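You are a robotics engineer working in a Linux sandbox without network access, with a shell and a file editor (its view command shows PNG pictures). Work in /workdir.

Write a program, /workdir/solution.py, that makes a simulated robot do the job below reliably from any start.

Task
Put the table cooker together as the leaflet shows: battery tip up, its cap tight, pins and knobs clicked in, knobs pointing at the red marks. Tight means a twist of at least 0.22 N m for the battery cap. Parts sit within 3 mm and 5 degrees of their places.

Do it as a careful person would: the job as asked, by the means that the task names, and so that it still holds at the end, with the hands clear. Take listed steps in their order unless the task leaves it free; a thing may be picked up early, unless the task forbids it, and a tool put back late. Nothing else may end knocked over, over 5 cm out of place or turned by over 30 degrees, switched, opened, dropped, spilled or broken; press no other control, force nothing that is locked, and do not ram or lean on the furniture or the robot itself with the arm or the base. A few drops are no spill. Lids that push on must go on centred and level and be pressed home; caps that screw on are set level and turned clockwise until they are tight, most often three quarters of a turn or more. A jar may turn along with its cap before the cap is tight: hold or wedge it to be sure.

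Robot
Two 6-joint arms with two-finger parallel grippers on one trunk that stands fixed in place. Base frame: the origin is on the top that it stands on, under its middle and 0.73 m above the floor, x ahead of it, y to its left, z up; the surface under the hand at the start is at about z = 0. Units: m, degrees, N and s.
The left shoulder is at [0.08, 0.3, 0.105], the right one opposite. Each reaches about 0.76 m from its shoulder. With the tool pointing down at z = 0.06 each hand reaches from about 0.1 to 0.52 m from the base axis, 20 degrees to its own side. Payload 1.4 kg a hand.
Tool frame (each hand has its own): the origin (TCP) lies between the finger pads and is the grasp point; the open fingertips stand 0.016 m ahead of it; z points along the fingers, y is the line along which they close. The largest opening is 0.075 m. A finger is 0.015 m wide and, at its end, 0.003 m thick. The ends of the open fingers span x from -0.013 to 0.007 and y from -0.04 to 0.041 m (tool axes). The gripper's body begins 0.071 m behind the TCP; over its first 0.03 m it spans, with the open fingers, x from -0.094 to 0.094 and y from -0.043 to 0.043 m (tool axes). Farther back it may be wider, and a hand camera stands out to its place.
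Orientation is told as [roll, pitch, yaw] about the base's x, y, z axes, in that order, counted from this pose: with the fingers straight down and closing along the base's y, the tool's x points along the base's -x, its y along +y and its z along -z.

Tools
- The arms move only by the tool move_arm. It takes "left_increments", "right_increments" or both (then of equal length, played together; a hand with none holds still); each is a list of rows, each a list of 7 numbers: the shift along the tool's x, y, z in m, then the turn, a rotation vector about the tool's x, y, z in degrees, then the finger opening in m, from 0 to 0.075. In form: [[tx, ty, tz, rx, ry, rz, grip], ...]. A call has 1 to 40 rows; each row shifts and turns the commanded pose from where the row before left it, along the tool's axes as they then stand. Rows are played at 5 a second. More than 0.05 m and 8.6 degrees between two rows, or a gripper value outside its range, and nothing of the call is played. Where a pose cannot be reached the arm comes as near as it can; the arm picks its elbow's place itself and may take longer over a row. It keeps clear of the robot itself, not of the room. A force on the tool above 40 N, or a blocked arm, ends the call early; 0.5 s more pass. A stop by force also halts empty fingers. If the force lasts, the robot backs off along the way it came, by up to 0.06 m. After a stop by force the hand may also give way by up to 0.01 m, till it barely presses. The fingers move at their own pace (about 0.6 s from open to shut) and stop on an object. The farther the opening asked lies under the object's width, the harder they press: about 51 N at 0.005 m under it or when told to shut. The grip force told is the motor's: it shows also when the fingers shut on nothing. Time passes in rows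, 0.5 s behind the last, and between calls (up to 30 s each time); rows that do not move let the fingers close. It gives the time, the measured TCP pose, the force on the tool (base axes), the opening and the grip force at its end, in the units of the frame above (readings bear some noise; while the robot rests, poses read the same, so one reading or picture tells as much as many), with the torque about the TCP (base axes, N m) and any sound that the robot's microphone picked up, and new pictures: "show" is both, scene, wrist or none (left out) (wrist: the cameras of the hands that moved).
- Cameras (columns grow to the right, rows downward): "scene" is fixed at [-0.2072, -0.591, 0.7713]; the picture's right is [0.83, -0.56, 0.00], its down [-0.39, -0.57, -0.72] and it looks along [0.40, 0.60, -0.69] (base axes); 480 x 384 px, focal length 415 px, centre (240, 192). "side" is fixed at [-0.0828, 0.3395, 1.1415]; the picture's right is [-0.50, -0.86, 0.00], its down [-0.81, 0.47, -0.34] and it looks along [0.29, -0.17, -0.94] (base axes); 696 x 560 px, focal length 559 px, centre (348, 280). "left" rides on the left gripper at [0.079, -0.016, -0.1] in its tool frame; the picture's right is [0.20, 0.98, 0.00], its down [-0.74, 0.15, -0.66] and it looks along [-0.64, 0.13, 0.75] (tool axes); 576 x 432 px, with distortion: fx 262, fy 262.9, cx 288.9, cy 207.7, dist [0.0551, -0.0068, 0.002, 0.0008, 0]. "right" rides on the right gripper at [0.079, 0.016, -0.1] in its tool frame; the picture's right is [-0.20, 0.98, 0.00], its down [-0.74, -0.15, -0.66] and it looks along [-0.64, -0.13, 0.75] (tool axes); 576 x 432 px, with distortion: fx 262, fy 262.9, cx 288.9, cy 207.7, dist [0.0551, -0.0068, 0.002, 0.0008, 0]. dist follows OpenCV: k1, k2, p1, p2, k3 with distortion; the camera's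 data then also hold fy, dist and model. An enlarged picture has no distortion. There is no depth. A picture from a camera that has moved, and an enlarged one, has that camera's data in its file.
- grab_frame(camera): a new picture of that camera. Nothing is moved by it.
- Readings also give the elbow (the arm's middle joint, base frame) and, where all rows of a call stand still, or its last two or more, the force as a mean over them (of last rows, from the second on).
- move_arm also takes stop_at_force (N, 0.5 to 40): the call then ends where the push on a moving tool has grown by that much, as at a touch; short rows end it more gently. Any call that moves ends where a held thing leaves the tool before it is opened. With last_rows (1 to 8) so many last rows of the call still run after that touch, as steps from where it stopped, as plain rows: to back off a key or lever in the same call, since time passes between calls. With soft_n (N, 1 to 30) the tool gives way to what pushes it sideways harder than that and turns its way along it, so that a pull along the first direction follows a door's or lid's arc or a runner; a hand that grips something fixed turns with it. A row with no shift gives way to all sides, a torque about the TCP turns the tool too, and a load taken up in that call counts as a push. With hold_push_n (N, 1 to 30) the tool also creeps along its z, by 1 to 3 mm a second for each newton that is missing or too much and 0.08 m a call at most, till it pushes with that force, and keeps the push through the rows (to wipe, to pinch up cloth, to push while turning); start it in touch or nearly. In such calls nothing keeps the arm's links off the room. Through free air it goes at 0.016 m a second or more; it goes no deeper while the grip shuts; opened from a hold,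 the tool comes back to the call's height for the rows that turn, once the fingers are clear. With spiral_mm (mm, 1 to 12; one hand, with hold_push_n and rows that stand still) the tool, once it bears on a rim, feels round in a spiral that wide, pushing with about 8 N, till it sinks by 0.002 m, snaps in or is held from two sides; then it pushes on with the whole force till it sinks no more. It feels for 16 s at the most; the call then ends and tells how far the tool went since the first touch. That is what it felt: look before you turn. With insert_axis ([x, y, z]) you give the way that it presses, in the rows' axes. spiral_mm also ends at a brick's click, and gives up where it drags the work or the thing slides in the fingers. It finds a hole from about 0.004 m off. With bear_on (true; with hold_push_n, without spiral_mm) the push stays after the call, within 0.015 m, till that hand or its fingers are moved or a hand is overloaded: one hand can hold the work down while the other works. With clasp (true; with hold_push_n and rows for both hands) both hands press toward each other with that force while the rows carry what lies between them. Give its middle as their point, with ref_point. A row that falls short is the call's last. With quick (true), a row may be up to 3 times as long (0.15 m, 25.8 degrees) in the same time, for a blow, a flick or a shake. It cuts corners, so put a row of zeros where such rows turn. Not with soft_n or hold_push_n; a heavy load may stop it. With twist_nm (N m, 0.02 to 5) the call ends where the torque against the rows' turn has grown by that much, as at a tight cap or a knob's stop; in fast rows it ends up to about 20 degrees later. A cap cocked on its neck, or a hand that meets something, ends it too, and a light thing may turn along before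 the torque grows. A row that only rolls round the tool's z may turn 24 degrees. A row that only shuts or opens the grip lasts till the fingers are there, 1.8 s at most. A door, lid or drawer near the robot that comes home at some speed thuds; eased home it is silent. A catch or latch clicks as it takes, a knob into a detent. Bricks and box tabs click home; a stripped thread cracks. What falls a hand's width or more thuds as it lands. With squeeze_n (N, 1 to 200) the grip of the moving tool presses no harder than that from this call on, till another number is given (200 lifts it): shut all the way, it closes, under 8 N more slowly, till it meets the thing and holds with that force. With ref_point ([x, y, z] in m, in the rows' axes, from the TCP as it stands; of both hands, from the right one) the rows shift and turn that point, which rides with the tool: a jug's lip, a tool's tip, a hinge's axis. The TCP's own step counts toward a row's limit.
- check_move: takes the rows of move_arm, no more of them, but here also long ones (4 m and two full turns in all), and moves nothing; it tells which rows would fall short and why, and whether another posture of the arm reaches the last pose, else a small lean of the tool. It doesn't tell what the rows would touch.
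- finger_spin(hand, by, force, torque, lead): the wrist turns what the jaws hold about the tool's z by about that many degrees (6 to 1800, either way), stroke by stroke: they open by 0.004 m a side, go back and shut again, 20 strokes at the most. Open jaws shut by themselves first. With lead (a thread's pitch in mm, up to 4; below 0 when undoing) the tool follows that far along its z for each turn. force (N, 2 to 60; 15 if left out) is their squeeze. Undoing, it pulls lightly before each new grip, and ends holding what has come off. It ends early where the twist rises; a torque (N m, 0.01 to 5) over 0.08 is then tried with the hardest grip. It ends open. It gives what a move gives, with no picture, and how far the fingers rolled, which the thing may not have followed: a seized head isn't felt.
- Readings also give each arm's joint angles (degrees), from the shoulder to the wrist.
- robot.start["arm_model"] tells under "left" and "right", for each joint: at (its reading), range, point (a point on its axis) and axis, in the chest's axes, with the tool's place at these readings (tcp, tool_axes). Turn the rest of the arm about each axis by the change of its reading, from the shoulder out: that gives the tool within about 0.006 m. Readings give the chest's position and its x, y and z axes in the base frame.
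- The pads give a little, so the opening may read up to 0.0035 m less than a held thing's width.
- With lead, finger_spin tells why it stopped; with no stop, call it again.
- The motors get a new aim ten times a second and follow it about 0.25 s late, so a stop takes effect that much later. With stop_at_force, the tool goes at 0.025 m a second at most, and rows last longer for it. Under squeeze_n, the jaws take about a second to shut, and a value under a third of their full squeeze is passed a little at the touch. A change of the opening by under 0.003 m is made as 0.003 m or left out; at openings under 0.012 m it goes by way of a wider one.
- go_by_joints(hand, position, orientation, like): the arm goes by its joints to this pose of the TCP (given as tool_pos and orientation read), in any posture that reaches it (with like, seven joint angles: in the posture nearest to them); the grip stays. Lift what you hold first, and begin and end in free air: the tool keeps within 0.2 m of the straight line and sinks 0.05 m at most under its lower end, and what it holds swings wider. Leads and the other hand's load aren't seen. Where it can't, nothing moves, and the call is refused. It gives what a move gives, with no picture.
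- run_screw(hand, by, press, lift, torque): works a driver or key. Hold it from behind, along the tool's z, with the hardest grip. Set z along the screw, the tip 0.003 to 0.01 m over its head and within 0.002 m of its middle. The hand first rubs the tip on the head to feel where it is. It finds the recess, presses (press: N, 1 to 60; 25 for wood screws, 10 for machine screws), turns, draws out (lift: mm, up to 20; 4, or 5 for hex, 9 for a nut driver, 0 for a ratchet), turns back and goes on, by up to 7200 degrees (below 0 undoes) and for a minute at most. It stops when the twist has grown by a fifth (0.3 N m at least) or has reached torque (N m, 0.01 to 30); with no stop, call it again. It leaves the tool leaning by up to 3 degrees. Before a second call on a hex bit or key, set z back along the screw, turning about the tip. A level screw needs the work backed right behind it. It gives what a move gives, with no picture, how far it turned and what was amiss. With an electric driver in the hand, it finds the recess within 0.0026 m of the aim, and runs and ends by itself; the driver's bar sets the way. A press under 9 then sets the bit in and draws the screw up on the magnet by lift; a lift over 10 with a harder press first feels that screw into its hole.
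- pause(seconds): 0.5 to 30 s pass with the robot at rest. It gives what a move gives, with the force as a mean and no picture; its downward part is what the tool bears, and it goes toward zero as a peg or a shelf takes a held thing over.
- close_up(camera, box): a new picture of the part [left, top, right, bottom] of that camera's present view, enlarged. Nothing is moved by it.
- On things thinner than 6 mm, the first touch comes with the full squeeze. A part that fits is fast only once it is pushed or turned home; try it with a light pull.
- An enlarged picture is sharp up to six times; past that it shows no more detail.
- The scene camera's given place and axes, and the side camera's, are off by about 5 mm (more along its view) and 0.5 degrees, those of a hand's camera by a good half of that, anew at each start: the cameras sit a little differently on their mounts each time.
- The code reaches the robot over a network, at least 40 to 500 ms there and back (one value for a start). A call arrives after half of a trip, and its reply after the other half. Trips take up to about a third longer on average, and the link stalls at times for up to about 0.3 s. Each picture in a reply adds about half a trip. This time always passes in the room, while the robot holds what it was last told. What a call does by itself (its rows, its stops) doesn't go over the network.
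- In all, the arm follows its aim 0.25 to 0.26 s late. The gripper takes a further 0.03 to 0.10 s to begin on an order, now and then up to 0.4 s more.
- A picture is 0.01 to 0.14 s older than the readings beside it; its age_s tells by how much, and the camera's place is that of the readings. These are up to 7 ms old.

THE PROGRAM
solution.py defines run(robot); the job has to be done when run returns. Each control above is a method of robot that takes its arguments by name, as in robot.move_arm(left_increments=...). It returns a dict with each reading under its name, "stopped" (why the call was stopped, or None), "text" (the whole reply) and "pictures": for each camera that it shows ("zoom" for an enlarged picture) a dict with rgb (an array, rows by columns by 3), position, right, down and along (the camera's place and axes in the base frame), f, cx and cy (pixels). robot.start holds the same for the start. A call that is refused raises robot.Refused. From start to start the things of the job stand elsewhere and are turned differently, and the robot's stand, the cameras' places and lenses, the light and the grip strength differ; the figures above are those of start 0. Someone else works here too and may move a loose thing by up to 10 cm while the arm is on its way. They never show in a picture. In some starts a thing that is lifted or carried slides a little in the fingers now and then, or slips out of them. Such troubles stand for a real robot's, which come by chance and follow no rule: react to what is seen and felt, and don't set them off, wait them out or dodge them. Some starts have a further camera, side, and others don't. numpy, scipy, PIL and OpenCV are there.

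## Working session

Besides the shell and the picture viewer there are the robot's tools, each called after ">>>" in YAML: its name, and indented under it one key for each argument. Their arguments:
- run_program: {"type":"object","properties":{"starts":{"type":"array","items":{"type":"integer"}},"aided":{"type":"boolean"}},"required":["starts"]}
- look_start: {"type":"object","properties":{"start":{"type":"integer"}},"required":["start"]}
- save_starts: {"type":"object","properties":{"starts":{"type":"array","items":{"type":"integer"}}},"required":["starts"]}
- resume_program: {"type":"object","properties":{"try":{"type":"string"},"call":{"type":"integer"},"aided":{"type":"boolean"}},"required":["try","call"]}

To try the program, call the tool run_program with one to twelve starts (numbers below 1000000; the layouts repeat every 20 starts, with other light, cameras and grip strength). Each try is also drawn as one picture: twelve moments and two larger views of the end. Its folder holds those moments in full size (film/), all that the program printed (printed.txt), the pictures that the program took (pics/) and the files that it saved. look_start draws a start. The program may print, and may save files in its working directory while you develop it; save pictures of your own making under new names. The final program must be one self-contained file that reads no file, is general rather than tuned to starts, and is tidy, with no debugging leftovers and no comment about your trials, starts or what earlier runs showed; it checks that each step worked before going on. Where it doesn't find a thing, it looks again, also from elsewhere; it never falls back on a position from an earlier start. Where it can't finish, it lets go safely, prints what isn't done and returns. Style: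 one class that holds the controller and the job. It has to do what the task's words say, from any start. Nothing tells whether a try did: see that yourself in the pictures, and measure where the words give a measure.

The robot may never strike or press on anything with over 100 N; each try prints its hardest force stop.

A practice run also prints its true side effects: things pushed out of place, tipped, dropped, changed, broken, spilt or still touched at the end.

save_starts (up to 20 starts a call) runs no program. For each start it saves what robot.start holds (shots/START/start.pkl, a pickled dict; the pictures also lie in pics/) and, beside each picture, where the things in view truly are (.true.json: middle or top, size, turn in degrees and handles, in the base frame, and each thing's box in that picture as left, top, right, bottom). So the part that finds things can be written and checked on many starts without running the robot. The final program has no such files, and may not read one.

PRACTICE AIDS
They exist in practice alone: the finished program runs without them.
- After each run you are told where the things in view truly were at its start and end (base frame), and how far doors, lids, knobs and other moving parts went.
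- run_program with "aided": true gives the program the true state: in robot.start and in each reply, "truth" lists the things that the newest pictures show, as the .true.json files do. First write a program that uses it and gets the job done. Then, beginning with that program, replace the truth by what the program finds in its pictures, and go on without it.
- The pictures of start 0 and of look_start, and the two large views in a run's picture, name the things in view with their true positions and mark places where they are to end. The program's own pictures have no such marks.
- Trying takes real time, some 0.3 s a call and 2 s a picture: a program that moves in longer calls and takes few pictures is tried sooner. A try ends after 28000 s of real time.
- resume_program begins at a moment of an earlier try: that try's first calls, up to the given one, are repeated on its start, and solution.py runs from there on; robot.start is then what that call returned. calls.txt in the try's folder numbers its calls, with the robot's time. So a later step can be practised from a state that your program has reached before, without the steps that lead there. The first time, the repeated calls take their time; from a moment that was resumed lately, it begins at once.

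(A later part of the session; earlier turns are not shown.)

```bash
cd /workdir/dev; cat src/6_class.py
```

```text
# ---------------------------------------------------------------- the room

CELLS = grid((-.14, .86), (-.6, .92), 5 * MM)
POLE = np.vstack([beads((0, 0, 10), (0, 0, 60), 58), beads((-25, 0, 100), (-160, 0, 640), 34)])
BASE_PLATES = [block(box((22, 98), (y - 103, y + 103), (0, 8)), 'dark') for y in (300, -300)]
PARK = np.radians([15, -30, 95, 80, 0, 0])
DETOUR = 2.5
RECOGNISED = .52
JOINT_WEIGHT = np.array([1, 1, 1, .6, .5, .4])


WALLS = [block(box((0, 2e3), (-3e3, 1e3), (0, 2e3))), block(box((-2e3, 1e3), (0, 2e3), (0, 2e3)))]
TABLE_DEPTH, LEAFLET_WIDTH = .8, .42


def leaflet_shape(foot, ys):
    """A leaflet and its stand, from the x of its foot and the y of its sides."""
    return block([(foot / MM + x, y / MM, z) for y in ys for x, z in ((0, 0), (149, 257), (160, 257), (170, 0))])


def find_corner(blue, seen):
    """The corner between the front and the left wall, from where the table's hue ends."""
    steps = [(np.roll(blue, -1, k) - np.roll(blue, 1, k)) * np.roll(seen, -1, k) * np.roll(seen, 1, k) for k in (0, 1)]
    places, found = np.arange(.55, .9, MM), []
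    for R in turn(2, np.arange(-6, 6, .25) * DEG):
        along = np.moveaxis(CELLS @ R[:3, :3], -1, 0)
        lines = [cv2.GaussianBlur(np.histogram(a, places, weights=np.tanh(step / .08))[0], (1, 0), 1, sigmaY=3).ravel()
                 for a, step in zip(along, steps)]
        found.append((np.max(lines, 1), R @ shift(*places[np.argmax(lines, 1)])))
    strengths, corner = max(found, key=lambda f: f[0].sum())
    return corner if strengths.min() > 3 else None


def find_leaflets(paper, corner, cooker):
    """The leaflet behind the cooker, and whatever hides the front wall's foot at the table's far end."""
    cells, width = grid((-.3, -.05), (-1.4, 0), 5 * MM), round(LEAFLET_WIDTH / (5 * MM))
    paper = on_chart(paper, apply(corner, cells.reshape(-1, 3))).reshape(cells.shape[:2]).astype(np.float32)
    kernel = np.zeros((11, width + 12), np.float32)
    kernel[:3, 6:-6], kernel[3:, 6:-6], kernel[3:, :6], kernel[3:, -6:] = -1, 3 / 8, -3 / 8, -3 / 8
    match = cv2.filter2D(paper - .5, -1, kernel, anchor=(6, 3), borderType=cv2.BORDER_CONSTANT)
    behind = abs(cells[..., 1] + LEAFLET_WIDTH / 2 - (inv(corner) @ cooker)[1, 3]) < .15
    row, column = np.unravel_index((match * behind).argmax(), match.shape)
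    foot, side = cells[row, column, :2] - 2.5 * MM
    far = cells[0, np.argmax(np.cumsum(paper[min(row + 2, len(paper) - 1):, :column + 1].mean(0) - .75)), 1]
    return [leaflet_shape(foot, (side, side + LEAFLET_WIDTH)), leaflet_shape(foot, (-2, far))]


def on_chart(values, points):
    """The values of the cells under the points."""
    index = ((points - CELLS[0, 0])[:, :2] / (5 * MM)).round().astype(int)
    return values[tuple(np.clip(index, 0, np.array(values.shape) - 1).T)]


def without(things, others):
    return [thing for thing in things if not any(thing is other for other in others)]


def read_joints(reply, side):
    R = Rotation.from_euler('xyz', reply[side + '_orientation'], degrees=True).as_matrix()
    return inverse(SHOULDER[side], pose(R, reply[side + '_tool_pos']) @ DOWN)[0]


def interpolate(start, end, stride, angle):
    """Postures from start to end, so close that hand and wrist move by stride and turn by angle."""
    *_, wrist, tool = links(np.eye(4), np.linspace(start, end, 9))
    steps = offset(tool[:-1], tool[1:])
    count = 8 * max(norm(steps[:, :3], axis=1).max() / stride, norm(steps[:, 3:], axis=1).max() / angle,
                    norm(np.diff(wrist[:, :3, 3], axis=0), axis=1).max() / stride)
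    return np.linspace(start, end, int(count) + 2)


class CookerJob:
    """The controller of both arms and the job that it does."""

    def __init__(self, robot):
        self.robot, self.reply = robot, robot.start
        self.random = np.random.default_rng(1)
        self.arms = [self.new_arm(side) for side in SHOULDER]
        self.left, self.right = self.arms
        self.cooker, self.rack = [Record(name=kind, kind=kind, T=None, seen=[], done=True) for kind in ('cooker', 'rack')]
        self.parts = [Record(name=kind, kind=kind, seat=shift(x * MM, y * MM, z * MM) @ turn(2, angle * DEG), T=None,
                             last=None, merit=0, done=False, setbacks=np.zeros((2, len(GRASPS[kind]), 1)))
                      for kind, x, y, z, angle in STEPS]
        self.wide_views, self.examined, self.snapped, self.cap_turns, self.cap_tight = [], [], False, 0, False
        self.room = Record(T=shift(.6, .54), solids=WALLS + [leaflet_shape(-.21, (-2, 0))], screens=[])
        self.chart, self.clutter, self.headroom, self.daring = np.zeros(CELLS.shape), None, .115, 0

    def new_arm(self, side):
        reading, picture = read_joints(self.reply, side), self.reply['pictures'][side]
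        mount = inv(forward(SHOULDER[side], reading)) @ told_pose(picture)
        return Record(side=side, home=reading, reading=reading, aim=reading, zero=np.zeros(6), sag=np.zeros(6), grip=OPEN,
                      told_root=SHOULDER[side], root=SHOULDER[side], told_mount=mount, mount=mount,
                      lens=make_view(picture, mount), wood=None,
                      park=PARK * [1 if side == 'left' else -1, 1, 1, 1, 1, 1],
                      part=None, hold=None, anchor=None, grasp=None, barred=[], cooker_sights=[], finger_sights=[])

    # ------------------------------------------------------------ readings and pictures

    def call(self, control, **arguments):
        try:
            reply = getattr(self.robot, control)(**arguments)
        except self.robot.Refused as refusal:
            raise RuntimeError(f'{control} was refused: {refusal}') from None
        if 'left_tool_pos' in reply:
            self.reply = reply
            for arm in self.arms:
                arm.reading = read_joints(reply, arm.side)
        self.snapped |= any(sound in str(reply.get('heard')) for sound in ('snap', 'click'))
        return reply

    def joints(self, arm):
        return arm.reading + arm.zero

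    def tool(self, arm):
        return forward(arm.root, self.joints(arm))

    def opening(self, arm):
        return self.reply[arm.side + '_opening']

    def other(self, arm):
        return self.right if arm is self.left else self.left

    def picture(self, arm, points=None):
        """A view from the hand's camera, enlarged round the points if there are any."""
        if points is None:
            picture = self.call('grab_frame', camera=arm.side)['pictures'][arm.side]
        else:
            size = arm.lens.size
            pixels = np.clip(project(arm.lens, apply(inv(self.tool(arm) @ arm.mount), points)), 0, size)
            half = size * np.clip((np.ptp(pixels, axis=0) / size).max() / 2, 1 / 12, .5)
            middle = np.clip((pixels.min(0) + pixels.max(0)) / 2, half, size - half)
            frame = np.r_[middle - half, middle + half].round().astype(int).tolist()
            picture = self.call('close_up', camera=arm.side, box=frame)['pictures']['zoom']
        arm.reading = inverse(arm.told_root, told_pose(picture) @ inv(arm.told_mount))[0]
        view = make_view(picture, self.tool(arm) @ arm.mount, arm.wood)
        view.arm, view.reading = arm, arm.reading
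        return view

    # ------------------------------------------------------------ what is in the way

    def things(self, skip=()):
        """All that is known to stand on the table or to sit on the cooker."""
        placed = [thing for thing in (self.cooker, self.rack, *self.parts) if thing.T is not None]
        return without(placed, [*skip, *(arm.part for arm in self.arms)])

    def scenery(self, arm, skip=()):
        """Solids and poses of the things, the hand and what it holds."""
        tool = self.tool(arm)
        found = [(SHAPES[thing.kind], thing.T) for thing in self.things(skip)]
        found.append((finger_shapes(self.opening(arm)) + [PALM], tool))
        if arm.part and without([arm.part], skip):
            found.append((SHAPES[arm.part.kind], tool @ arm.hold))
        return found

    def arm_balls(self, arm, q=None):
        frames = links(arm.root, self.joints(arm) if q is None else q)
        return np.concatenate([place_balls(T, balls) for T, balls in zip(frames, LINK_BALLS)], -2)

    def robot_balls(self, arm):
        """The pole and the other arm."""
        other = self.other(arm)
        fingers = place_balls(self.tool(other), np.array([[-.015, 0, -.02, .06]]))
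        return np.vstack([POLE, np.vstack([self.arm_balls(other), fingers]) + [0, 0, 0, .02]])

    def gaps(self, arm, q, opening, load=None, skip=()):
        """For postures and each ball of links, fingers, hand and load: its gap to anything, and its height."""
        frames = links(arm.root, q)
        hand = hand_balls(opening) if load is None else np.vstack([hand_balls(opening), load])
        balls = np.concatenate([place_balls(T, B) for T, B in zip(frames, LINK_BALLS[:-1] + [hand])][:0:-1], 1)
        flat = balls.reshape(-1, 4)
        gap = np.minimum(self.room_at(flat[:, :3], skip) - flat[:, 3], ball_gap(flat, self.robot_balls(arm)))
        gap = gap.reshape(len(q), -1)
        gap[:, -1] = np.minimum(gap[:, -1], own_gap(frames))
        for barred in arm.barred:
            gap[:, -1] = np.minimum(gap[:, -1], .15 * (norm((q - barred) * JOINT_WEIGHT, axis=1) - .2))
        return gap, (balls[..., 2] - balls[..., 3])[:, :-len(LINK_BALLS[1])]

    def clearance(self, arm, q, opening, load=None, skip=()):
        """For each posture, the least gap to anything and the least height over the table."""
        return [values.min(1) for values in self.gaps(arm, q, opening, load, skip)]

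    def room_at(self, points, skip=()):
        """How far points are from the room and from all that stands on the table."""
        gap = np.minimum(distance(self.room.solids, apply(inv(self.room.T), points)), distance(BASE_PLATES, points))
        for thing in self.things(skip):
            span = corners(SHAPES[thing.kind], thing.T)
            away = box_distance(span.min(0), span.max(0), points)
            near = away < np.minimum(gap, .08)
            if near.any():
                away[near] = distance(SHAPES[thing.kind], apply(inv(thing.T), points[near]))
            gap = np.minimum(gap, away)
        if self.clutter is not None:
            gap = np.minimum(gap, np.hypot(on_chart(self.clutter, points), np.maximum(points[:, 2] - .07, 0)))
        return gap

    def load(self, arm):
        return place_balls(arm.hold, SKINS[arm.part.kind]) if arm.part else None

    # ------------------------------------------------------------ moving

    def rows(self, arm, aims):
        """The increments that take the commanded pose through joint postures."""
        poses = forward(arm.told_root, np.vstack([arm.aim, aims]))
        steps = offset(poses[:-1], poses[1:])
        return np.c_[steps[:, :3], steps[:, 3:] / DEG, np.full(len(steps), arm.grip)].tolist()

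    def play(self, arm, aims, **options):
        """Command a row of joint postures; tells whether they all ran."""
        aims = np.clip(aims, JOINT_MIN, JOINT_MAX)
        for first in range(0, len(aims), 40):
            batch = aims[first:first + 40]
            reply = self.call('move_arm', **{arm.side + '_increments': self.rows(arm, batch)}, **options)
            fell_short = 'out of reach' in reply['text']
            arm.aim = arm.reading if reply['stopped'] or fell_short else batch[-1]
            if fell_short:
                self.realign(arm)
            if reply['stopped'] or fell_short and abs(arm.reading - batch[-1]).max() > 5 * DEG:
                return False
        return True

    def in_reach(self, arm, aims):
        """Ask whether the arm would follow postures; the first that it would not is barred from now on."""
        aims = np.array(aims)[np.unique(np.linspace(0, len(aims) - 1, 40).round().astype(int))]
        text = self.call('check_move', **{arm.side + '_increments': self.rows(arm, aims)})['text']
        short = re.search(r'short: row (\d+)', text)
        if short:
            arm.barred.append(aims[int(short[1]) - 1] + arm.zero)
        return not short

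    def realign(self, arm):
        """Give the commanded pose anew as a whole, since increments let it drift."""
        T = forward(arm.told_root, arm.aim)
        angles = Rotation.from_matrix((T @ inv(DOWN))[:3, :3]).as_euler('xyz', degrees=True)
        with suppress(RuntimeError):
            self.call('go_by_joints', hand=arm.side, position=T[:3, 3].tolist(), orientation=angles.tolist(),
                      like=self.reply[arm.side + '_joint angles'])

    def move(self, arm, aims, **options):
        if not self.play(arm, aims, **options):
            raise RuntimeError(f'the {arm.side} arm was held up: {self.reply["stopped"] or "out of reach"}')

    def paced(self, arm, postures):
        """Aims along straight joint paths through true postures, slowing at each."""
        aims = [arm.aim]
        for q in postures:
            end = q - arm.zero + arm.sag
            count = int(1.3 * len(interpolate(aims[-1], end, .04, 7.5 * DEG))) + 1
            pace = np.minimum(np.minimum(np.arange(count) + 1, count - np.arange(count)), max(count / 5, 1))
            aims += list(aims[-1] + (end - aims[-1]) * (np.cumsum(pace) / pace.sum())[:, None])
        return aims[1:]

    def route(self, arm, goal):
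        """Postures on a free way to the goal, the shortest through a lazily checked road map; None if there is none."""
        start, opening, load = self.joints(arm), max(self.opening(arm), arm.grip), self.load(arm)
        ends = np.array([start, goal])
        end_gaps, end_heights = self.clearance(arm, ends, opening, load)
        end_points = forward(arm.root, ends)[:, :3, 3]

        def free(q):
            gap, height = self.clearance(arm, q, opening, load)
            away = norm((forward(arm.root, q)[:, None, :3, 3] - end_points)[..., :2], axis=2)
            return ((gap > np.minimum((end_gaps - 2 * MM - .2 * abs(end_gaps) + .2 * away).min(1), .018))
                    & (height > np.minimum((end_heights - 2 * MM + .6 * away).min(1), self.headroom)))

        nodes, checked = ends, {}
        for scatter in (0, .2, .35, .6, .9, .9):
            if scatter:
                mix = self.random.choice([0, 1, .3, .5, .7], (70, 1))
                fresh = start + mix * (goal - start) + scatter * self.random.normal(size=(70, 6))
                fresh[:, 1:4] += (PARK - fresh)[:, 1:4] * self.random.uniform(0, scatter, (70, 1))
                fresh = np.clip(fresh, JOINT_MIN + 3 * DEG, JOINT_MAX - 3 * DEG)
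                nodes = np.vstack([nodes, fresh[self.well_posed(arm, fresh) & free(fresh)]])
            lengths = norm((nodes[:, None] - nodes) * JOINT_WEIGHT, axis=2) + .15
            for _ in range(120):
                for edge in [edge for edge, ok in checked.items() if not ok]:
                    lengths[edge] = lengths[edge[::-1]] = 0
                before, path = dijkstra(lengths, indices=1, return_predecessors=True)[1], [0]
                if before[0] < 0:
                    break
                while path[-1] != 1:
                    path.append(before[path[-1]])
                for edge in zip(path, path[1:]):
                    if edge not in checked:
                        q = interpolate(*nodes[list(edge)], .012, 6 * DEG)
                        checked[edge] = self.well_posed(arm, q).all() and free(q[::4]).all() and free(q).all()
                    if not checked[edge]:
                        break
                else:
                    return nodes[path[1:]]
        return None

    def lead(self, arm, force):
        """How far the joints must be led for the hand or its load to push straight down."""
        return force * push_lead(arm.root, self.joints(arm), arm.hold[:3, 3] if arm.part else np.zeros(3))

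    def aims_for(self, arm, tools, slack, force=0.):
        """Aims through tool poses, each joint led by a multiple of its dead band that slack gives for the postures."""
        q, room = self.postures(arm, tools)
        if room.min() < -3 * DEG:
            raise RuntimeError(f'the {arm.side} arm does not reach that far')
        aims = q - arm.zero + arm.sag + slack(q) * dead_band(q[-1]) + self.lead(arm, force)
        return np.vstack([interpolate(arm.aim, aims[0], .03, 7 * DEG)[1:-1], aims])

    def sweep(self, arm, tools, force=0., **options):
        """Go smoothly through tool poses, with each joint led ahead of its friction; tells whether all rows ran."""
        def ahead(q):
            pace = np.gradient(q, axis=0)
            return np.tanh(4 * pace / (abs(pace).max(0) + .02 * DEG))
        return self.play(arm, self.aims_for(arm, tools, ahead, force), **options)

    def jiggle(self, arm, tools, sizes, force=0.):
        """Go through tool poses with a slight shake that frees the joints."""
        self.move(arm, self.aims_for(arm, tools, lambda q: shake(sizes), force), quick=True)

    def ease(self, arm, target, speed=.02, rows=11, force=0.):
        """Go straight to a tool pose with a shake that dies away over so many rows."""
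        start = forward(arm.root, arm.aim + arm.zero - arm.sag)
        way = offset(start, target)
        count = int(max(norm(way[:3]) / (.2 * speed), norm(way[3:]) / (2 * DEG))) + 1
        tools = nudge(start, way * np.minimum(np.arange(1, count + rows + 2) / count, 1)[:, None])
        self.jiggle(arm, tools, np.r_[np.full(count, 2.5), np.linspace(2.5, 1.1, rows), 0], force)

    def settle(self, arm, target, tolerance, tries=3):
        """Bring the tool, or the part in it, to rest within a tolerance, learning how the joints sag."""
        goal, point = inverse(arm.root, target)[0], arm.hold if arm.part else np.eye(4)
        for _ in range(tries):
            self.ease(arm, target, speed=.04)
            error = offset(self.tool(arm) @ point, target @ point)
            miss = ((target - self.tool(arm)) @ point)[:3, 3]
            arm.sag = np.clip(arm.sag + .6 * (goal - self.joints(arm)), -DEG, DEG)
            if max(norm(miss * [1, 1, .4]), .04 * norm(error[3:])) < tolerance:
                break
        return error

    def set_grip(self, arm, opening):
        arm.grip = opening
        self.move(arm, [arm.aim])

    def well_posed(self, arm, q):
        """Which postures the arm will really take when it is told their tool poses."""
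        again, room = inverse(arm.root, forward(arm.root, q))
        return (room > -4 * DEG) & (abs(again - q).max(-1) < 1e-4)

    def travel(self, arm, goal, rest=2, beyond=()):
        """Go to a posture with the other arm out of the way; tells whether it and the poses beyond are in reach."""
        self.park(self.other(arm))
        self.realign(arm)
        return self.make_way(arm, goal, rest, [inverse(arm.root, T)[0] - arm.zero for T in beyond])

    def make_way(self, arm, goal, rest=0, beyond=()):
        for _ in range(4):
            postures = self.route(arm, goal)
            if postures is None:
                break
            aims = self.paced(arm, postures)
            if self.in_reach(arm, [*aims, *beyond]):
                self.move(arm, aims + aims[-1:] * rest)
                return True
            if norm((arm.barred[-1] - goal) * JOINT_WEIGHT) < .25:
                break
        return False

    def parked(self, arm):
        return abs(self.joints(arm) - arm.park).max() < 6 * DEG

    def park(self, arm):
        if not (self.parked(arm) or self.make_way(arm, arm.park)):
            raise RuntimeError(f'the {arm.side} arm cannot draw back')

    def postures(self, arm, tools):
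        """True joint angles for tool poses, and the room left at the joint limits."""
        q, room = inverse(arm.root, tools)
        return q, np.minimum(room + 3 * DEG, np.minimum(q - arm.zero - JOINT_MIN, JOINT_MAX - q + arm.zero).min(-1))
```

```bash
cd /workdir/dev; cat src/7_survey.py src/8_search.py
```

```text
    # ------------------------------------------------------------ viewpoints

    def viewpoints(self, arm, targets, near, far, steep=40, count=60):
        """Free postures from which the camera sees one of the targets clear of the hand."""
        uniform, tries = self.random.uniform, 6000
        target = targets[self.random.integers(len(targets), size=tries)]
        rise = np.arcsin(uniform(np.sin(steep * DEG), 1, tries))
        eye = (pose(p=target) @ turn(2, uniform(-np.pi, np.pi, tries)) @ turn(1, np.pi / 2 + rise)
               @ shift(z=-uniform(near, far, tries)) @ turn(2, uniform(-np.pi, np.pi, tries))
               @ turn(0, uniform(-24, -8, tries) * DEG) @ turn(1, uniform(-15, 15, tries) * DEG))
        q, room = self.postures(arm, eye @ inv(arm.mount))
        good = np.flatnonzero(room > 4 * DEG)[:3 * count]
        if len(good):
            gap, height = self.clearance(arm, q[good], arm.grip, self.load(arm))
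            good = good[(gap > .02) & (height > self.headroom)][:count]
        return q[good], eye[good]

    def visit(self, arm, q):
        """Go to a viewpoint; tells whether the arm got there."""
        with suppress(RuntimeError):
            return self.travel(arm, q, 5)
        return False

    def look_at(self, point):
        """Bring a camera to where it shows a point at a slant; gives its arm, or None."""
        for arm in sorted(self.arms, key=self.parked):
            q, eyes = self.viewpoints(arm, point[None], .17, .27, 38, 40)
            steepness = (eyes[:, 2, 3] - point[2]) / norm(eyes[:, :3, 3] - point, axis=1)
            for k in np.argsort(norm((q - self.joints(arm)) * JOINT_WEIGHT, axis=1) + 3 * steepness)[:5]:
                if self.visible(arm, q[k], point[None] + .03 * Z)[0] and self.visit(arm, q[k]):
                    return arm
        return None

    def visible(self, arm, q, points, skip=(), screened=True):
        """Which points the hand's camera shows in a posture."""
        tool = forward(arm.root, q)
        eye = tool @ arm.mount
        shown = inside(arm.lens, project(arm.lens, apply(inv(eye), points)), 4)
        scenery = [(SHAPES[thing.kind], thing.T) for thing in self.things(skip)]
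        scenery += [(finger_shapes(arm.grip) + [PALM], tool), (BASE_PLATES, np.eye(4))]
        if screened:
            scenery.append((self.room.screens, self.room.T @ shift(y=.008)))
        shown[shown] = in_sight(scenery, points[shown], eye[:3, 3])
        balls = np.vstack([self.robot_balls(arm), self.arm_balls(arm, q)[:-len(LINK_BALLS[-1])]])
        shown[shown] = clear_of_balls(balls, points[shown], eye[:3, 3])
        return shown

    # ------------------------------------------------------------ calibration

    def find_large(self, view, solids, slack):
        """Search a whole picture for the cooker or the rack; slack is the camera's doubt in degrees."""
        best = Record(score=0)
        for T in spot_large(view, solids):
            doubt = spread(8, (slack, slack, 5)) + spread(2, slack, inv(T) @ view.T)
            found = fit(view, solids, T, T, doubt, widths=(7, 5, 3, 2, 1.2), spacing=4)
            found.score *= np.sqrt(likeness(view, solids, found.T))
            best = max(best, found, key=lambda f: f.score)
        return best

    def glimpse_cooker(self):
        """A first idea of the cooker's place, from the fixed cameras."""
        found = []
        for camera in ('scene', 'side'):
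            if camera in self.robot.start['pictures']:
                picture = self.call('grab_frame', camera=camera)['pictures'][camera]
                view = make_view(picture, told_pose(picture))
                view.wood = wood_shade([view])
                found.append(self.find_large(view, SHAPES['cooker'], .6))
        best = max(found, key=lambda f: f.score)
        self.cooker.T = upright(best.T) if best.score > .3 else None

    def calibrate(self, arm):
        """Look at the cooker and the fingers from varied postures, to learn the arm's true geometry."""
        solids, visited = SHAPES['cooker'], [self.joints(arm)]
        marks = grid((-.08, .09), (-.16, .08), .04, TOP * MM + MM).reshape(-1, 3)
        for _ in range(14):
            if len(arm.cooker_sights) == 6:
                return
            known = self.cooker.T is not None
            targets = apply(self.cooker.T, marks) if known else grid((.2, .5), (0, .4), .05).reshape(-1, 3)
            q, _ = self.viewpoints(arm, targets[[len(targets) // 2]], .2, .3 if arm is self.left else .5, 35)
            novelty = norm(q[:, None] - visited, axis=2).min(1)
            shown = np.array([self.visible(arm, p, targets).mean() for p in q])
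            visited.append(q[np.argmax(np.minimum(novelty, 1.6) * np.minimum(shown, .85) ** 2)])
            if not self.visit(arm, visited[-1]):
                continue
            wide = self.wide_view(arm)
            self.sight_fingers(arm, wide)
            found = self.sight_cooker(arm, wide)
            if found:
                arm.cooker_sights.append((wide.reading, inv(wide.T) @ found.T, found.doubt))
                self.solve_calibration(found.T)
        if len(arm.cooker_sights) < 4:
            raise RuntimeError(f'the {arm.side} camera cannot make out the cooker')

    def wide_view(self, arm):
        view = self.picture(arm)
        for earlier in self.wide_views:
            earlier.blurred.clear()
        self.wide_views.append(view)
        arm.wood = view.wood = wood_shade([v for v in self.wide_views if v.arm is arm][:6])
        return view

    def sight_fingers(self, arm, view):
        """Measure where the camera sits on the hand from the outline of the open fingers."""
        solids, T = finger_shapes(OPEN), self.tool(arm)
        for _, start in slide(view, solids, T, 12, cell=2):
            found = fit(view, solids, start, T, spread(3, .3, arm.mount), widths=(4, 3, 2, 1.5, 1, 1), spacing=4)
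            if found.score > .65:
                arm.finger_sights.append((inv(view.T) @ found.T, found.doubt))

    def sight_cooker(self, arm, view):
        """The cooker's pose as a camera that is not yet calibrated sees it."""
        solids, hand = SHAPES['cooker'], self.scenery(arm)[-1:]
        best = Record(score=0)
        if self.cooker.T is not None:
            doubt = spread(10, 2) + spread(5, 4, inv(self.cooker.T) @ view.T)
            for _, T in slide(view, solids, self.cooker.T, 42, hand, count=2):
                found = fit(view, solids, T, self.cooker.T, doubt, hand, (10, 7, 5, 3, 2, 1.2), 4)
                best = max(best, found, key=lambda f: f.score)
        if best.score < .6:
            best = self.find_large(view, solids, 3)
            if best.score < .3:
                return None
        close = self.picture(arm, corners(solids, best.T))
        found = fit(close, solids, best.T, best.T, spread(10, 3), hand, (4, 3, 2, 1.3, 1, 1))
        found.T = view.T @ inv(close.T) @ found.T
        view.reading = close.reading
        return found if found.score > .55 else None

    def solve_calibration(self, seen):
        """Fit the joints' zeros, the mounts of cameras and arms and the cooker's place to all sights so far."""
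        guess = upright(seen)
        per_arm = np.repeat([.6 * DEG, 2.3 * DEG, 3 * MM, .3 * DEG, 2.5 * MM, .6 * DEG], [3, 3, 3, 3, 3, 2])
        scale = np.r_[.1, .1, .2, per_arm, per_arm]

        def geometry(arm, zero, mount, home_error, lean):
            # The readings are nearly right about where the hand stands in its home posture.
            root = nudge(arm.told_root, np.r_[0, 0, 0, lean, 0])
            drift = (forward(root, arm.home + zero) - forward(arm.told_root, arm.home))[:3, 3]
            return zero, nudge(arm.told_mount, mount), pose(p=home_error - drift) @ root

        def unpack(x):
            x = x * scale
            return guess @ shift(*x[:2]) @ turn(2, x[2]), [
                geometry(arm, *np.split(own, [6, 12, 15])) for arm, own in zip(self.arms, x[3:].reshape(2, -1))]

        def stacked(sights, slack):
            *values, T, doubt = map(np.array, zip(*sights))
            doubt = doubt + [spread(*slack, inv(U)) for U in T]
            return *values, T, inv(np.linalg.cholesky(doubt))

        cooker_sights = [a.cooker_sights and stacked(a.cooker_sights, (.5, .15)) for a in self.arms]
        finger_sights = [a.finger_sights and stacked(a.finger_sights, (.1, .02)) for a in self.arms]

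        def misfit(x):
            cooker, arms = unpack(x)
            residuals = [x]
            for arm, (zero, mount, root), of_cooker, of_fingers in zip(self.arms, arms, cooker_sights, finger_sights):
                if of_cooker:
                    readings, T, whiten = of_cooker
                    error = offset(T, inv(forward(root, readings + zero) @ mount) @ cooker)
                    residuals.append((whiten @ error[..., None]).ravel())
                if of_fingers:
                    T, whiten = of_fingers
                    residuals.append((whiten @ offset(T, inv(mount))[..., None]).ravel())
            return np.concatenate(residuals)

        solution = least_squares(misfit, 0 * scale, loss='soft_l1', f_scale=2)
        self.cooker.T, arms = unpack(solution.x)
        for arm, geometry in zip(self.arms, arms):
            arm.zero, arm.mount, arm.root = geometry
        return solution.fun[len(scale):]

    def prepare(self):
        """Draw both hands in and up, then calibrate both arms."""
        for arm in self.arms:
            self.move(arm, self.paced(arm, [np.r_[arm.reading[0], PARK[1:]], arm.park]))
        self.glimpse_cooker()
        for arm in self.arms:
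            self.calibrate(arm)

    # ------------------------------------------------------------ finding the things

    def open_table(self, view, screened=True):
        """Mask of the pixels in which nothing that is known hides the table."""
        pixels = grid((1.5, view.size[0]), (1.5, view.size[1]), 3)[..., :2]
        points = on_level(view, pixels, 3 * MM).reshape(-1, 3)
        free = apply(inv(self.room.T), points)[:, 0] > (-TABLE_DEPTH if self.room.screens else -.74)
        free[free] = self.visible(view.arm, view.reading + view.arm.zero, points[free], screened=screened)
        free = cv2.erode(free.reshape(pixels.shape[:2]).T.astype(np.uint8), np.ones((3, 3)))
        return cv2.resize(free, view.size, interpolation=cv2.INTER_NEAREST)

    def add_to_chart(self, view):
        """Enter a wide view in the chart of the table; tells how sharply it shows each cell, and which are wood."""
        rays = CELLS - view.T[:3, 3]
        pixels = project(view, rays @ view.T[:3, :3])
        shown = inside(view, pixels, 4) & (sample(self.open_table(view, False), pixels) > 0)
        sharpness = shown * -rays[..., 2] / norm(rays, axis=2) ** 3 * .3 ** 2
        wood, blue = colour_at(view, pixels) == 0, sample(shades(view)[..., 2], pixels) - view.wood[2]
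        self.chart += sharpness[..., None] ** 2 * np.stack([np.ones_like(blue), wood, blue], -1)
        return sharpness, wood

    def redraw_chart(self):
        """Chart all wide views anew; tells which cells are still worth a look."""
        self.chart[:], interest = 0, 1
        for view in self.wide_views:
            view.T = forward(view.arm.root, view.reading + view.arm.zero) @ view.arm.mount
            sharpness, wood = self.add_to_chart(view)
            interest = interest * np.exp(-3 * sharpness * cv2.erode(wood.astype(np.uint8), np.ones((3, 3))))
        return interest

    def measure_room(self):
        """Find the walls and the leaflets in the chart."""
        weight = self.chart[..., 0] + 1e-9
        corner = find_corner(self.chart[..., 2] / weight, weight > 1e-4)
        if corner is not None:
            paper = np.where(weight > 1e-4, 1 - self.chart[..., 1] / weight, .8)
            self.room.T, self.room.screens = corner, WALLS + find_leaflets(paper, corner, self.cooker.T)

    def measure_clutter(self):
        """For each cell, the distance to what stands on the table and is no part of the job."""
        self.redraw_chart()
        self.measure_room()
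        self.room.solids = self.room.screens or self.room.solids
        weight, wood, _ = np.moveaxis(self.chart, -1, 0)
        strange, cells = (weight > .01) & (wood < .15 * weight), CELLS.reshape(-1, 3)
        for solids, T in [(self.room.solids, self.room.T)] + [(SHAPES[t.kind], t.T) for t in self.things()]:
            strange &= (distance(solids, apply(inv(T), cells)) > .022).reshape(strange.shape)
        strange &= CELLS[..., 0] > self.room.T[0, 3] - TABLE_DEPTH
        strange = cv2.morphologyEx(strange.astype(np.uint8), cv2.MORPH_OPEN, np.ones((4, 4)))
        self.clutter = (np.minimum(cv2.distanceTransform(1 - strange, cv2.DIST_L2, 5), 99) - 1) * 5 * MM

    def missing(self):
        return [part for part in self.parts if part.T is None]

    def survey(self):
        """Find the walls, the rack, all parts and what else stands about."""
        interest = self.redraw_chart()
        self.measure_room()
        self.search(interest + .02, self.parts)
        self.measure_clutter()
        self.wide_views, self.headroom = [], .075

    def search(self, interest, wanted):
        """Go from view to view, the most promising first, until the wanted parts are found."""
        arm, self.examined = self.left if self.parked(self.right) else self.right, []
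        for _ in range(36):
            if self.room.screens and all(part.T is not None for part in wanted):
                return
            x, y, _ = np.moveaxis(CELLS @ self.room.T[:3, :3] - self.room.T[:3, 3] @ self.room.T[:3, :3], -1, 0)
            worth = interest / (1 + (norm(CELLS - self.cooker.T[:3, 3], axis=2) / .6) ** 8)
            worth *= (x < 0) & (y < 0) & (x > -TABLE_DEPTH) if self.room.screens else 1
            arm, q = self.best_view(worth, arm)
            if not self.visit(arm, q):
                continue
            view = self.wide_view(arm)
            sharpness, wood = self.add_to_chart(view)
            if self.clutter is None:
                self.measure_room()
            self.name_blobs(view)
            interest = interest * np.exp(-np.where(wood, 3, .8) * np.minimum(sharpness, 1))

    def best_view(self, worth, busy):
        """The arm and posture that show the most of the cells that are worth a look."""
        cells = CELLS.reshape(-1, 3)
        cells = cells[self.random.choice(len(cells), 1500, p=worth.ravel() / worth.sum())] + 2 * MM * Z
        cells = cells[in_sight([(SHAPES[t.kind], t.T) for t in self.things()] + [(BASE_PLATES, np.eye(4))]
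                               + [(self.room.screens, self.room.T)], cells, 9 * Z)][:250]
        options = []
        for arm in self.arms:
            for q, eye in zip(*self.viewpoints(arm, cells, .2, .45, 45, 25)):
                rays = cells - eye[:3, 3]
                gain = self.visible(arm, q, cells) @ np.minimum(-rays[:, 2] ** 3 / norm(rays, axis=1) ** 5 * .1, 1)
                options.append((gain * (1 if arm is busy else .6), arm, q))
        return max(options, key=lambda option: option[0])[1:]

    def name_blobs(self, view):
        """Take a closer look at the unknown patches of colour that may be missing parts."""
        labels, found = np.where(self.open_table(view), colours(view), 0), []
        if self.rack.T is None and (labels == COLOURS.index('brown')).sum() > 300:
            self.find_rack(view)
        for group in (['brass', 'blue'], ['copper', 'red'], ['dark'], ['light'], ['light', 'dark']):
            for blob in blobs(view, np.isin(labels, [COLOURS.index(c) for c in group])):
                blob.kinds = {kind for kind, (colour, width) in LOOKS.items() if colour in group
                              and .7 * width < blob.width < 1.3 * width + 7 * MM and blob.length < 1.5 * width + .06}
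                found.append(blob)
        for blob in sorted(found, key=lambda blob: -blob.bare):
            wanted = blob.kinds & {part.kind for part in self.missing()}
            earlier = [seen_in is view for place, kinds, seen_in in self.examined
                       if wanted <= kinds and norm(place - blob.centre) < .3 * blob.width + 8 * MM]
            if wanted and not any(earlier) and len(earlier) < 3:
                box = blob.centre + (.6 * blob.length + .015) * np.vstack([np.eye(3), -np.eye(3)])
                found = self.identify(self.picture(view.arm, box), blob.centre, blob.kinds)
                self.examined.append((blob.centre, set(LOOKS) if found else blob.kinds, view))
                if found:
                    self.note(found.kind, laid_down(found.kind, found.T), found.merit)

    def note(self, kind, T, merit):
        """Enter a find; of two finds in one place the better one stands."""
        for thing in self.things():
            if overlap(thing, Record(kind=kind, T=T)):
                if thing.done or thing.merit > merit:
                    return
                thing.T = None
        for part in [part for part in self.missing() if part.kind == kind][:1]:
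            part.T, part.merit = T, merit

    def find_rack(self, view):
        """Enter the rack if the picture shows it with a rest in each of its slots."""
        rough = self.find_large(view, FULL_RACK, .5)
        if rough.score < .3:
            return
        starts, hand = rough.T @ shift(np.arange(-1, 2) * RACK_PITCH), self.scenery(view.arm)[-1:]
        close = self.picture(view.arm, np.vstack([corners(FULL_RACK, T) for T in starts]))
        finds = [fit(close, FULL_RACK, T, upright(T), spread((9, 9, 2), (.7, .7, 4)), hand, (7, 5, 3, 2, 1.3, 1))
                 for T in starts]
        for found in finds:
            scenery = hand + [(SHAPES['rack'], found.T)]
            found.filled = min(likeness(close, SHAPES['pot rest'], T, scenery) for T in found.T @ RACK_SLOTS)
        found = max(finds, key=lambda f: f.score + f.filled)
        if found.score > .5 and found.filled > .38:
            self.rack.T = upright(found.T)
            for part in self.things([self.cooker, self.rack]):
                part.T = None if overlap(part, self.rack) else part.T
            for T in self.rack.T @ RACK_SLOTS:
                self.note('pot rest', T, 1)

    def identify(self, view, centre, kinds):
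        """Which of the kinds of part lies at the centre, and how."""
        pixel, finds = project(view, apply(inv(view.T), centre)), []
        scenery = self.scenery(view.arm, [part for part in self.parts if part.kind in LOOKS and not part.done])
        for kind in sorted(kinds):
            middles = apply(poses := lying_poses(kind), middle_of(kind)[None])[:, 0]
            guesses = [pose(p=on_level(view, pixel, middle[2]) - middle) @ T for T, middle in zip(poses, middles)]
            reach = .1 * LOOKS[kind][1] + .012
            finds.append(self.match(view, kind, guesses, reach, scenery, first_sight=True))
        best = max(finds, key=lambda found: found.merit)
        whole = inside(view, project(view, apply(inv(view.T) @ best.T, SKINS[best.kind][:, :3]))).mean()
        return best if best.merit > (.6 if best.kind in PINS else .52) and whole > .75 else None

    def match(self, view, kind, guesses, reach, scenery, doubt=None, first_sight=False):
        """The best fit of a part within reach of the guessed poses; by default it rests at their height."""
        solids, middle, eye = SHAPES[kind], middle_of(kind), view.T[:3, 3]
        scale = view.f[0] / norm(apply(guesses[0], middle) - eye)
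        widths = np.maximum((7, 5, 3, 2, 1.5, 1.3), scale * (.35 if kind == 'cap' else .15) * MM)
        starts = [(score, T, guess) for guess in guesses
                  for score, T in slide(view, solids, guess, reach * scale, scenery, count=1 + (len(guesses) < 3))]
        best = Record(kind=kind, T=guesses[0], score=0, merit=0)
        for _, T, guess in sorted(starts, key=lambda start: -start[0])[:4 + len(guesses) // 16]:
            old, ray = apply(guess, middle), apply(T, middle) - eye
            if doubt is None:
                T = pose(p=eye + ray * (old - eye)[2] / ray[2] - old) @ guess
                slack = spread((10, 10, 8 if first_sight and kind in PINS else 2.5), (.7, .7, 15),
                               inv(T) @ pose(p=apply(T, middle)))
                slack += spread(0, (3, 3, 0), pose(p=middle)) * (kind in PINS)
                found = fit(view, solids, T, T, slack, scenery, widths)
            else:
                found = fit(view, solids, pose(p=eye + ray - old) @ guess, guess, doubt, scenery, widths)
            found.kind, found.T = kind, unturned(kind, found.T, guess)
            found.merit = found.score * np.sqrt(max(likeness(view, solids, found.T, scenery), 0 if first_sight else .6))
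            best = max(best, found, key=lambda f: f.merit)
        return best
```

```bash
cd /workdir/dev; cat /tmp/c80.py; cat pl.py; cat reachmap.py; cat dev_run.py; cat debug.py | head -70
```

```text
import sys,os,glob,re;sys.path.insert(0,'/workdir/dev');os.chdir('/tmp')
from debug import *
Debug.FITS=False
j=load('/workdir/runs/021_start80/ck_04.pkl');p=j.parts[5];arm=j.right;print(arm.zero/DEG,offset(arm.told_root,arm.root)*UN)
def table():
  s=j.site(p,p.T,'source');R=[]
  for g in range(len(s.grasps)):
    for k in range(len(s.poses)):
        tools=raised(s.tools[g,k],np.array([0,.3,.65,1])*s.rise);q,room=j.postures(arm,tools)
        if room.min()>-3*DEG:
            gap,h=j.gaps(arm,q,s.grasps[g].opening,skip=[p]);og=own_gap(links(arm.root,q));F=2*len(FINGER_BALLS)
            R.append((og*1e3,own_gap(links(arm.root,q-arm.zero)).min()*1e3,gap[:,:-1].min()*1e3,gap[:,:-1].min(0).argmin(),room.min()/DEG,g,k,s.costs[1,g,k],q[0]/DEG))
  R.sort(key=lambda r:-r[0].min())
  for r in R[:12]: print(r[0].round(),np.array(r[1:5]).round(),r[5:7],round(r[7],1),r[8].round())
table();print()
arm.zero=0*arm.zero;arm.root=arm.told_root;table()
import sys,os,glob;sys.path.insert(0,'/workdir/dev');os.chdir('/tmp')
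from debug import *
def show(m):
    G=m.grasp.T
    return f"{m.arm.side[0]}{'' if m.final else '>top' if m.target.T[2,3]>.05 else '>stage'} c{m.cost:.1f} "+('E' if abs(G[2,1])>.9 else f"t{np.arccos(-G[2,2])/DEG*np.sign(-G[2,0]):.0f}")
def state(d):
    j=load(d+'/ck_survey.pkl')
    j.daring=0;j.cap_tight=False;j.cooker.seen=[];j.rack.seen=[]
    for p in j.parts: p.setbacks=np.zeros((2,len(GRASPS[p.kind]),1));p.last=None
    for a in j.arms: a.barred=[]
    for p,(k,x,y,z,a) in zip(j.parts,STEPS): p.seat=shift(x*MM,y*MM,z*MM)@turn(2,a*DEG);p.T=laid_down(k,p.T) if k in PINS else upright(p.T,0 if k!='pot rest' else .004)
    return j
if __name__=='__main__':
  only=eval(sys.argv[2]) if len(sys.argv)>2 else range(19);quiet=len(sys.argv)>3
  for d in sorted(glob.glob(f'/workdir/runs/{sys.argv[1]}*')):
    if not os.path.exists(d+'/ck_survey.pkl'): continue
    j=state(d);out=[]
    for i,p in enumerate(j.parts):
        o=f'{i}:';t=time.time();worst=0
        for _ in range(4*(i in only)):
            try: m=j.plan(p)
            except RuntimeError: o+=' NONE';worst=99;break
            if j.daring: o+=f' DARE{j.daring*1e3}';worst=99
            w=m.source.part;worst=max(worst,m.cost)
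            if w.kind==p.kind: w.T,p.T=p.T,w.T;w=p
            else: o+=' clear '+w.kind
            w.T=m.target.T;o+=' '+show(m)
            if m.final: break
        p.T=j.cooker.T@p.seat;p.done=True
        if i==14 and i in only:
            m=j.plan_turning(p);G=m.grasp.T;o+=f' turn {m.arm.side[0]} t{np.arccos(-G[2,2])/DEG*np.sign(-G[2,0]):.0f} {m.stroke/DEG:.0f}'
        if i in only and (not quiet or worst>float(sys.argv[3])): out.append(o+(f' ({time.time()-t:.0f}s)' if time.time()-t>4 else ''))
    print(d[-2:],' | '.join(out),flush=True)
import sys,os,glob,re;sys.path.insert(0,'/workdir/dev');os.chdir('/tmp')
from debug import *
Debug.FITS=False
j=load('/workdir/runs/021_start80/ck_survey.pkl');j.clutter=None
for p in j.parts: p.T=None;p.setbacks=np.zeros((2,len(GRASPS[p.kind]),1))
j.rack.T=None;j.cooker.T=shift(.4,.3)
for a in j.arms: a.zero=0*a.zero;a.root=a.told_root;a.reading=a.park
ys=np.arange(-.18,-.30,-.02) if len(sys.argv)>2 else np.arange(-.1,-.31,-.02)
out=[]
for i in eval(sys.argv[1]):
    p=j.parts[i];rows=[f'{p.kind:22s}']
    for x in np.arange(.2,-.1,-.02):
        r=f'{x:5.2f} '
        for y in ys:
            p.T=shift(x,y)@lying_poses(p.kind)[0];c='#'
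            if distance(BASE_PLATES,np.array([[x,y,.004]]))[0]<LOOKS[p.kind][1]/2: c=' '
            else:
                for j.daring,ch in((0,'.'),(2.5*MM,'1'),(5*MM,'2')):
                    if j.can_use(j.site(p,p.T,'source')): c=ch;break
            r+=c
        rows.append(f'{r:22s}')
    p.T=None;out.append(rows)
for r in zip(*out): print(''.join(r))
from debug import *
import glob,json
class Quit(Exception): pass
class D(Debug):
    FITS=False
    TRACE=('fit_part','pick','put','approach','sight_part','sight_seat','insert','feed','feel_round','press','tighten','check_seat','set_down','search','recover','advance','touch_up','clear_hands','search_cooker','look_at','screw')
    def solve_calibration(s,seen):
        r=super().solve_calibration(seen);s.log('CAL',P(s.cooker.T),'rms',np.sqrt((r*r).mean()).round(2),'max',abs(r).max().round(1))
    def match(s,view,kind,guesses,*a,**k):
        f=super().match(view,kind,guesses,*a,**k);who=sys._getframe(1).f_code.co_name
        if who=='sight_seated': s.log(f'SEATED {kind} v{view.n} score {f.score:.2f}',(offset(guesses[0],f.T)*UN).round(1))
        elif s.clutter is not None: s.log(f'match {kind} v{view.n} merit {f.merit:.2f} score {f.score:.2f}')
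        return f
    def traced(s,name,f):
        return super().traced(name,f) if name not in('pick','put','approach','tighten','screw') else (lambda *m:super(D,s).traced(name,lambda:f(*m))())
    def plan(s,part,*a):
        t=time.process_time();m=super().plan(part,*a)
        s.log('PLAN',m.source.part.name,s.daring or '', f"{m.arm.side} final={m.final} c{m.cost:.1f} t{np.arccos(-m.grasp.T[2,2])/DEG*np.sign(-m.grasp.T[2,0]):.0f} {P(m.take)} -> {P(m.put)}",f'cpu {time.process_time()-t:.0f}');return m
    def let_go(s,arm):
        s.placed=arm.part;super().let_go(arm)
    def put(s,move):
        super().put(move);p=s.placed
        if p.done and p.kind in KNOBS+PINS:
            with suppress(RuntimeError): s.sight_seated(move.arm,p)
    def hemmed_in(s,*a):
        n=s.n;r=super().hemmed_in(*a)
        if s.n>n: s.log('PLAN hemmed',s.n-n,r)
        return r
    def plan_held(s,*a):
        m=super().plan_held(*a);s.log('PLAN held',f'final={m.final} c{m.cost:.1f} {P(m.put)}');return m
    def plan_turning(s,*a):
        m=super().plan_turning(*a);s.log('PLAN turn',f'{m.arm.side} stroke {m.stroke/DEG:.0f} t{np.arccos(-m.grasp.T[2,2])/DEG*np.sign(-m.grasp.T[2,0]):.0f}');return m
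    def sweep(s,arm,tools,*a,**k):
        T=s.tool(arm);r=super().sweep(arm,tools,*a,**k)
        if k: s.log('STROKE',r,f'turned {-yaw_of(s.tool(arm)@inv(T))/DEG:.1f}','T',s.reply[arm.side+'_torque'],'F',s.reply[arm.side+'_contact_force'],'q',arm.reading/DEG)
        return r
    def realign(s,arm):
        q=arm.reading;super().realign(arm);d=abs(arm.reading-q).max()/DEG
        if d>1.5: s.log('REALIGN',(arm.reading-q)/DEG)
    def settle(s,arm,target,*a):
        n=s.n;e=super().settle(arm,target,*a);s.log(f'settle x{s.n-n}',(e*UN).round(1),'sag',arm.sag/DEG);return e
    def lower(s,arm,place,h,**k):
        r=super().lower(arm,place,h,**k);s.log(f'lower {h*1e3:.1f} -> {r*1e3:.1f}',(offset(place,s.tool(arm)@arm.hold)*UN).round(1),'F',s.reply[arm.side+'_contact_force']);return r
    def sight_load(s,arm):
        h=arm.hold;r=super().sight_load(arm);G=inv(arm.grasp.T)
        s.log('load change',(offset(h,arm.hold)*UN).round(1),'vs plan (tool)',((arm.hold-G)[:3,3]*1e3).round(1),'opening',round(s.opening(arm)*1e3,1));return r
    def set_grip(s,arm,o):
        super().set_grip(arm,o);s.log('grip',round(o*1e3,1),round(s.opening(arm)*1e3,1),s.reply[arm.side+'_gripper_force'])
    def relax(s,arm):
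        if sys._getframe(1).f_code.co_name=='press': s.log('pressed F',s.reply[arm.side+'_contact_force'],'lead',(arm.aim-arm.reading)/DEG)
        super().relax(arm)
    def call(s,control,**k):
        if time.time()-s.t0>s.limit: raise Quit('real time limit')
        try: r=CookerJob.call(s,control,**k)
        except RuntimeError as e: s.log('STOPPED refused',e);raise
        s.n+=1
        if r.get('stopped'): s.log('STOPPED',r['stopped'])
        extra={a:b for a,b in r.items() if not a.startswith(('left_','right_','chest','pictures','text','truth','clock','stopped','left j','right j','taken','stops so','head pan')) and 'times;' not in a}
        if extra and control!='check_move': s.log('EXTRA',extra)
        if control=='move_arm' and 'out of reach' in r['text']: s.log('OORTEXT',r['text'][:600].replace('\n',' '))
        if control=='check_move' and 'short' in r['text']: s.log('CHECKMOVE',r['text'][:250].replace('\n',' '))
        return r
def run(robot):
    cfg=json.load(open('/workdir/dev/cfg.json'));start=int(os.getcwd().split('start')[1].split('_')[0]);cfg={**cfg,**cfg.get(str(start),{})};D.limit=cfg.get('limit',1e9)
    if cfg.get('from'):
        j=load(glob.glob(f'/workdir/runs/{cfg["from"][0]}*start{start}')[0]+f'/ck_{cfg["from"][1]}.pkl',D,robot);j.reply=dict(j.reply,**robot.start);j.__dict__.setdefault('cap_turns',0)
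    else: j=D(robot)
    try:
        if not cfg.get('from'): j.prepare();j.survey();j.checkpoint('survey')
        for p in j.things(): j.log('FOUND',short(p))
        for e in cfg.get('exp',[]):
            import exper;getattr(exper,e)(j)
        for i in cfg.get('only',range(19)):
            try:
                if not j.finished(j.parts[i]): j.fit_part(j.parts[i]);j.checkpoint(f'{i:02d}')
            except RuntimeError as e:
                print(e)
                if not cfg.get('go_on'): break
        j.clear_hands()
    except Exception: j.log(traceback.format_exc());print(traceback.format_exc()[-200:])
    print('not done:',[i for i,p in enumerate(j.parts) if not j.finished(p) and i in cfg.get('only',range(19))],f'real {time.time()-j.t0:.0f}');j.flush()
"""development wrapper: logs, overlays, checkpoints"""
import sys,os,time,pickle,traceback,functools,subprocess
os.environ.setdefault('OMP_NUM_THREADS','1');os.environ.setdefault('OPENBLAS_NUM_THREADS','1')
import job
from job import *
cv2.setNumThreads(1)
np.set_printoptions(precision=2,suppress=True,linewidth=220)
PAL=np.array([(200,160,110),(255,255,255),(0,0,0),(255,255,0),(255,120,0),(255,0,0),(0,0,255),(130,70,60)],np.uint8)
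UN=np.array([1e3]*3+[1/DEG]*3)
def gam(a,g=.65): return (255*(a/255.)**g).astype(np.uint8)
def draw(view,solids,T,scenery=(),im=None,col=(0,255,0),px=8):
    if im is None: im=gam(view.rgb)
    for u,v in model_edges(view,solids,T,scenery,px).pixels-.5: cv2.circle(im,(int(u*16),int(v*16)),9,col,-1,cv2.LINE_AA,4)
    return im
def P(T): return f'[{T[0,3]*1e3:.1f} {T[1,3]*1e3:.1f} {T[2,3]*1e3:.1f} yaw {yaw_of(T)/DEG:.1f} tilt {np.arccos(np.clip(T[2,2],-1,1))/DEG:.1f}]'
def short(x):
    if isinstance(x,Record):
        if hasattr(x,'side'): return x.side
        if hasattr(x,'name'): return x.name+(P(x.T) if x.T is not None else '')
        if hasattr(x,'rgb'): return f'view{getattr(x,"n","")}'
        if hasattr(x,'score'): return f'fit({x.score:.2f} {P(x.T) if hasattr(x,"T") else ""})'
        return 'rec('+','.join(f'{k}={short(v)}' for k,v in vars(x).items())+')'
    if isinstance(x,np.ndarray): return P(x) if x.shape==(4,4) else str(x) if x.size<13 else f'arr{x.shape}'
    if isinstance(x,(list,tuple)): return '('+','.join(map(short,x))+')' if len(x)<7 else f'list{len(x)}'
    if isinstance(x,float): return f'{x:.4g}'
    return str(x)
def slim(v):
    for k in('tones','labels'): setattr(v,k,None)
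    v.blurred={};return v
def fatten(v): return v
class Debug(CookerJob):
    TRACE=()
    def __init__(s,robot,state=None):
        s.n=0;s.f=open('log.txt','a');s.depth=0;s.t0=time.time();s.shown=None;os.makedirs('ov',exist_ok=True)
        if state is None: super().__init__(robot)
        else:
            s.__dict__.update(state);s.robot=robot
            for v in s.wide_views: fatten(v)
        if not hasattr(job,'fit0'): job.fit0=job.fit
        def fit(view,solids,T,prior,doubt,scenery=(),*a,**k):
            f=job.fit0(view,solids,T,prior,doubt,scenery,*a,**k);name=next((k for k,v in SHAPES.items() if v is solids),'other')
            if s.FITS: s.log(f'fit {name} v{getattr(view,"n","")} {f.score:.2f} {P(f.T)} d={offset(prior,f.T)*UN}')
            if hasattr(view,'n'):
                if s.shown is None or s.shown[0] is not view: s.flush();s.shown=(view,{})
                key=(name,tuple((f.T[:3,3]*30).round()))
                if key not in s.shown[1] or s.shown[1][key][0]<f.score: s.shown[1][key]=(f.score,solids,f.T,scenery)
            return f
        job.fit=fit
        for name in s.TRACE: setattr(s,name,s.traced(name,getattr(s,name)))
    FITS=True
    def flush(s):
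        if s.shown:
            v,F=s.shown;im=gam(v.rgb)
            for (sc,S,T,sce),col in zip(sorted(F.values(),key=lambda f:-f[0]),[(0,255,0),(255,0,255),(0,255,255)]): draw(v,S,T,sce,im,col)
            cv2.putText(im,str(v.n),(4,16),0,.55,(255,0,0),2);cv2.imwrite(f'ov/{v.n:04d}.jpg',im[:,:,::-1],[1,92]);s.shown=None
    def traced(s,name,f):
        def g(*a,**k):
            s.log(f'> {name} '+' '.join(map(short,a))+' '+' '.join(f'{x}={short(y)}' for x,y in k.items()));s.depth+=1;t=time.process_time()
            try: r=f(*a,**k)
            except Exception as e: s.depth-=1;s.log(f'! {name}: {e!r}');raise
            s.depth-=1;t=time.process_time()-t
            if r is not None or t>3: s.log(f'< {name} {short(r)} cpu {t:.1f}')
            return r
        return g
    def log(s,*a): print(f'{s.n:4d} '+' '*s.depth+' '.join(map(str,a)),file=s.f,flush=True)
    def call(s,control,**k):
        r=super().call(control,**k);s.n+=1
        t=r.get('text','')
        if r.get('stopped'): s.log('STOPPED',r['stopped'])
        if control in('finger_spin',) or 'sound' in t.lower() or 'heard' in t.lower(): s.log('TEXT',{a:b for a,b in r.items() if not a.startswith(('left_','right_','chest','pictures','text','truth'))})
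```

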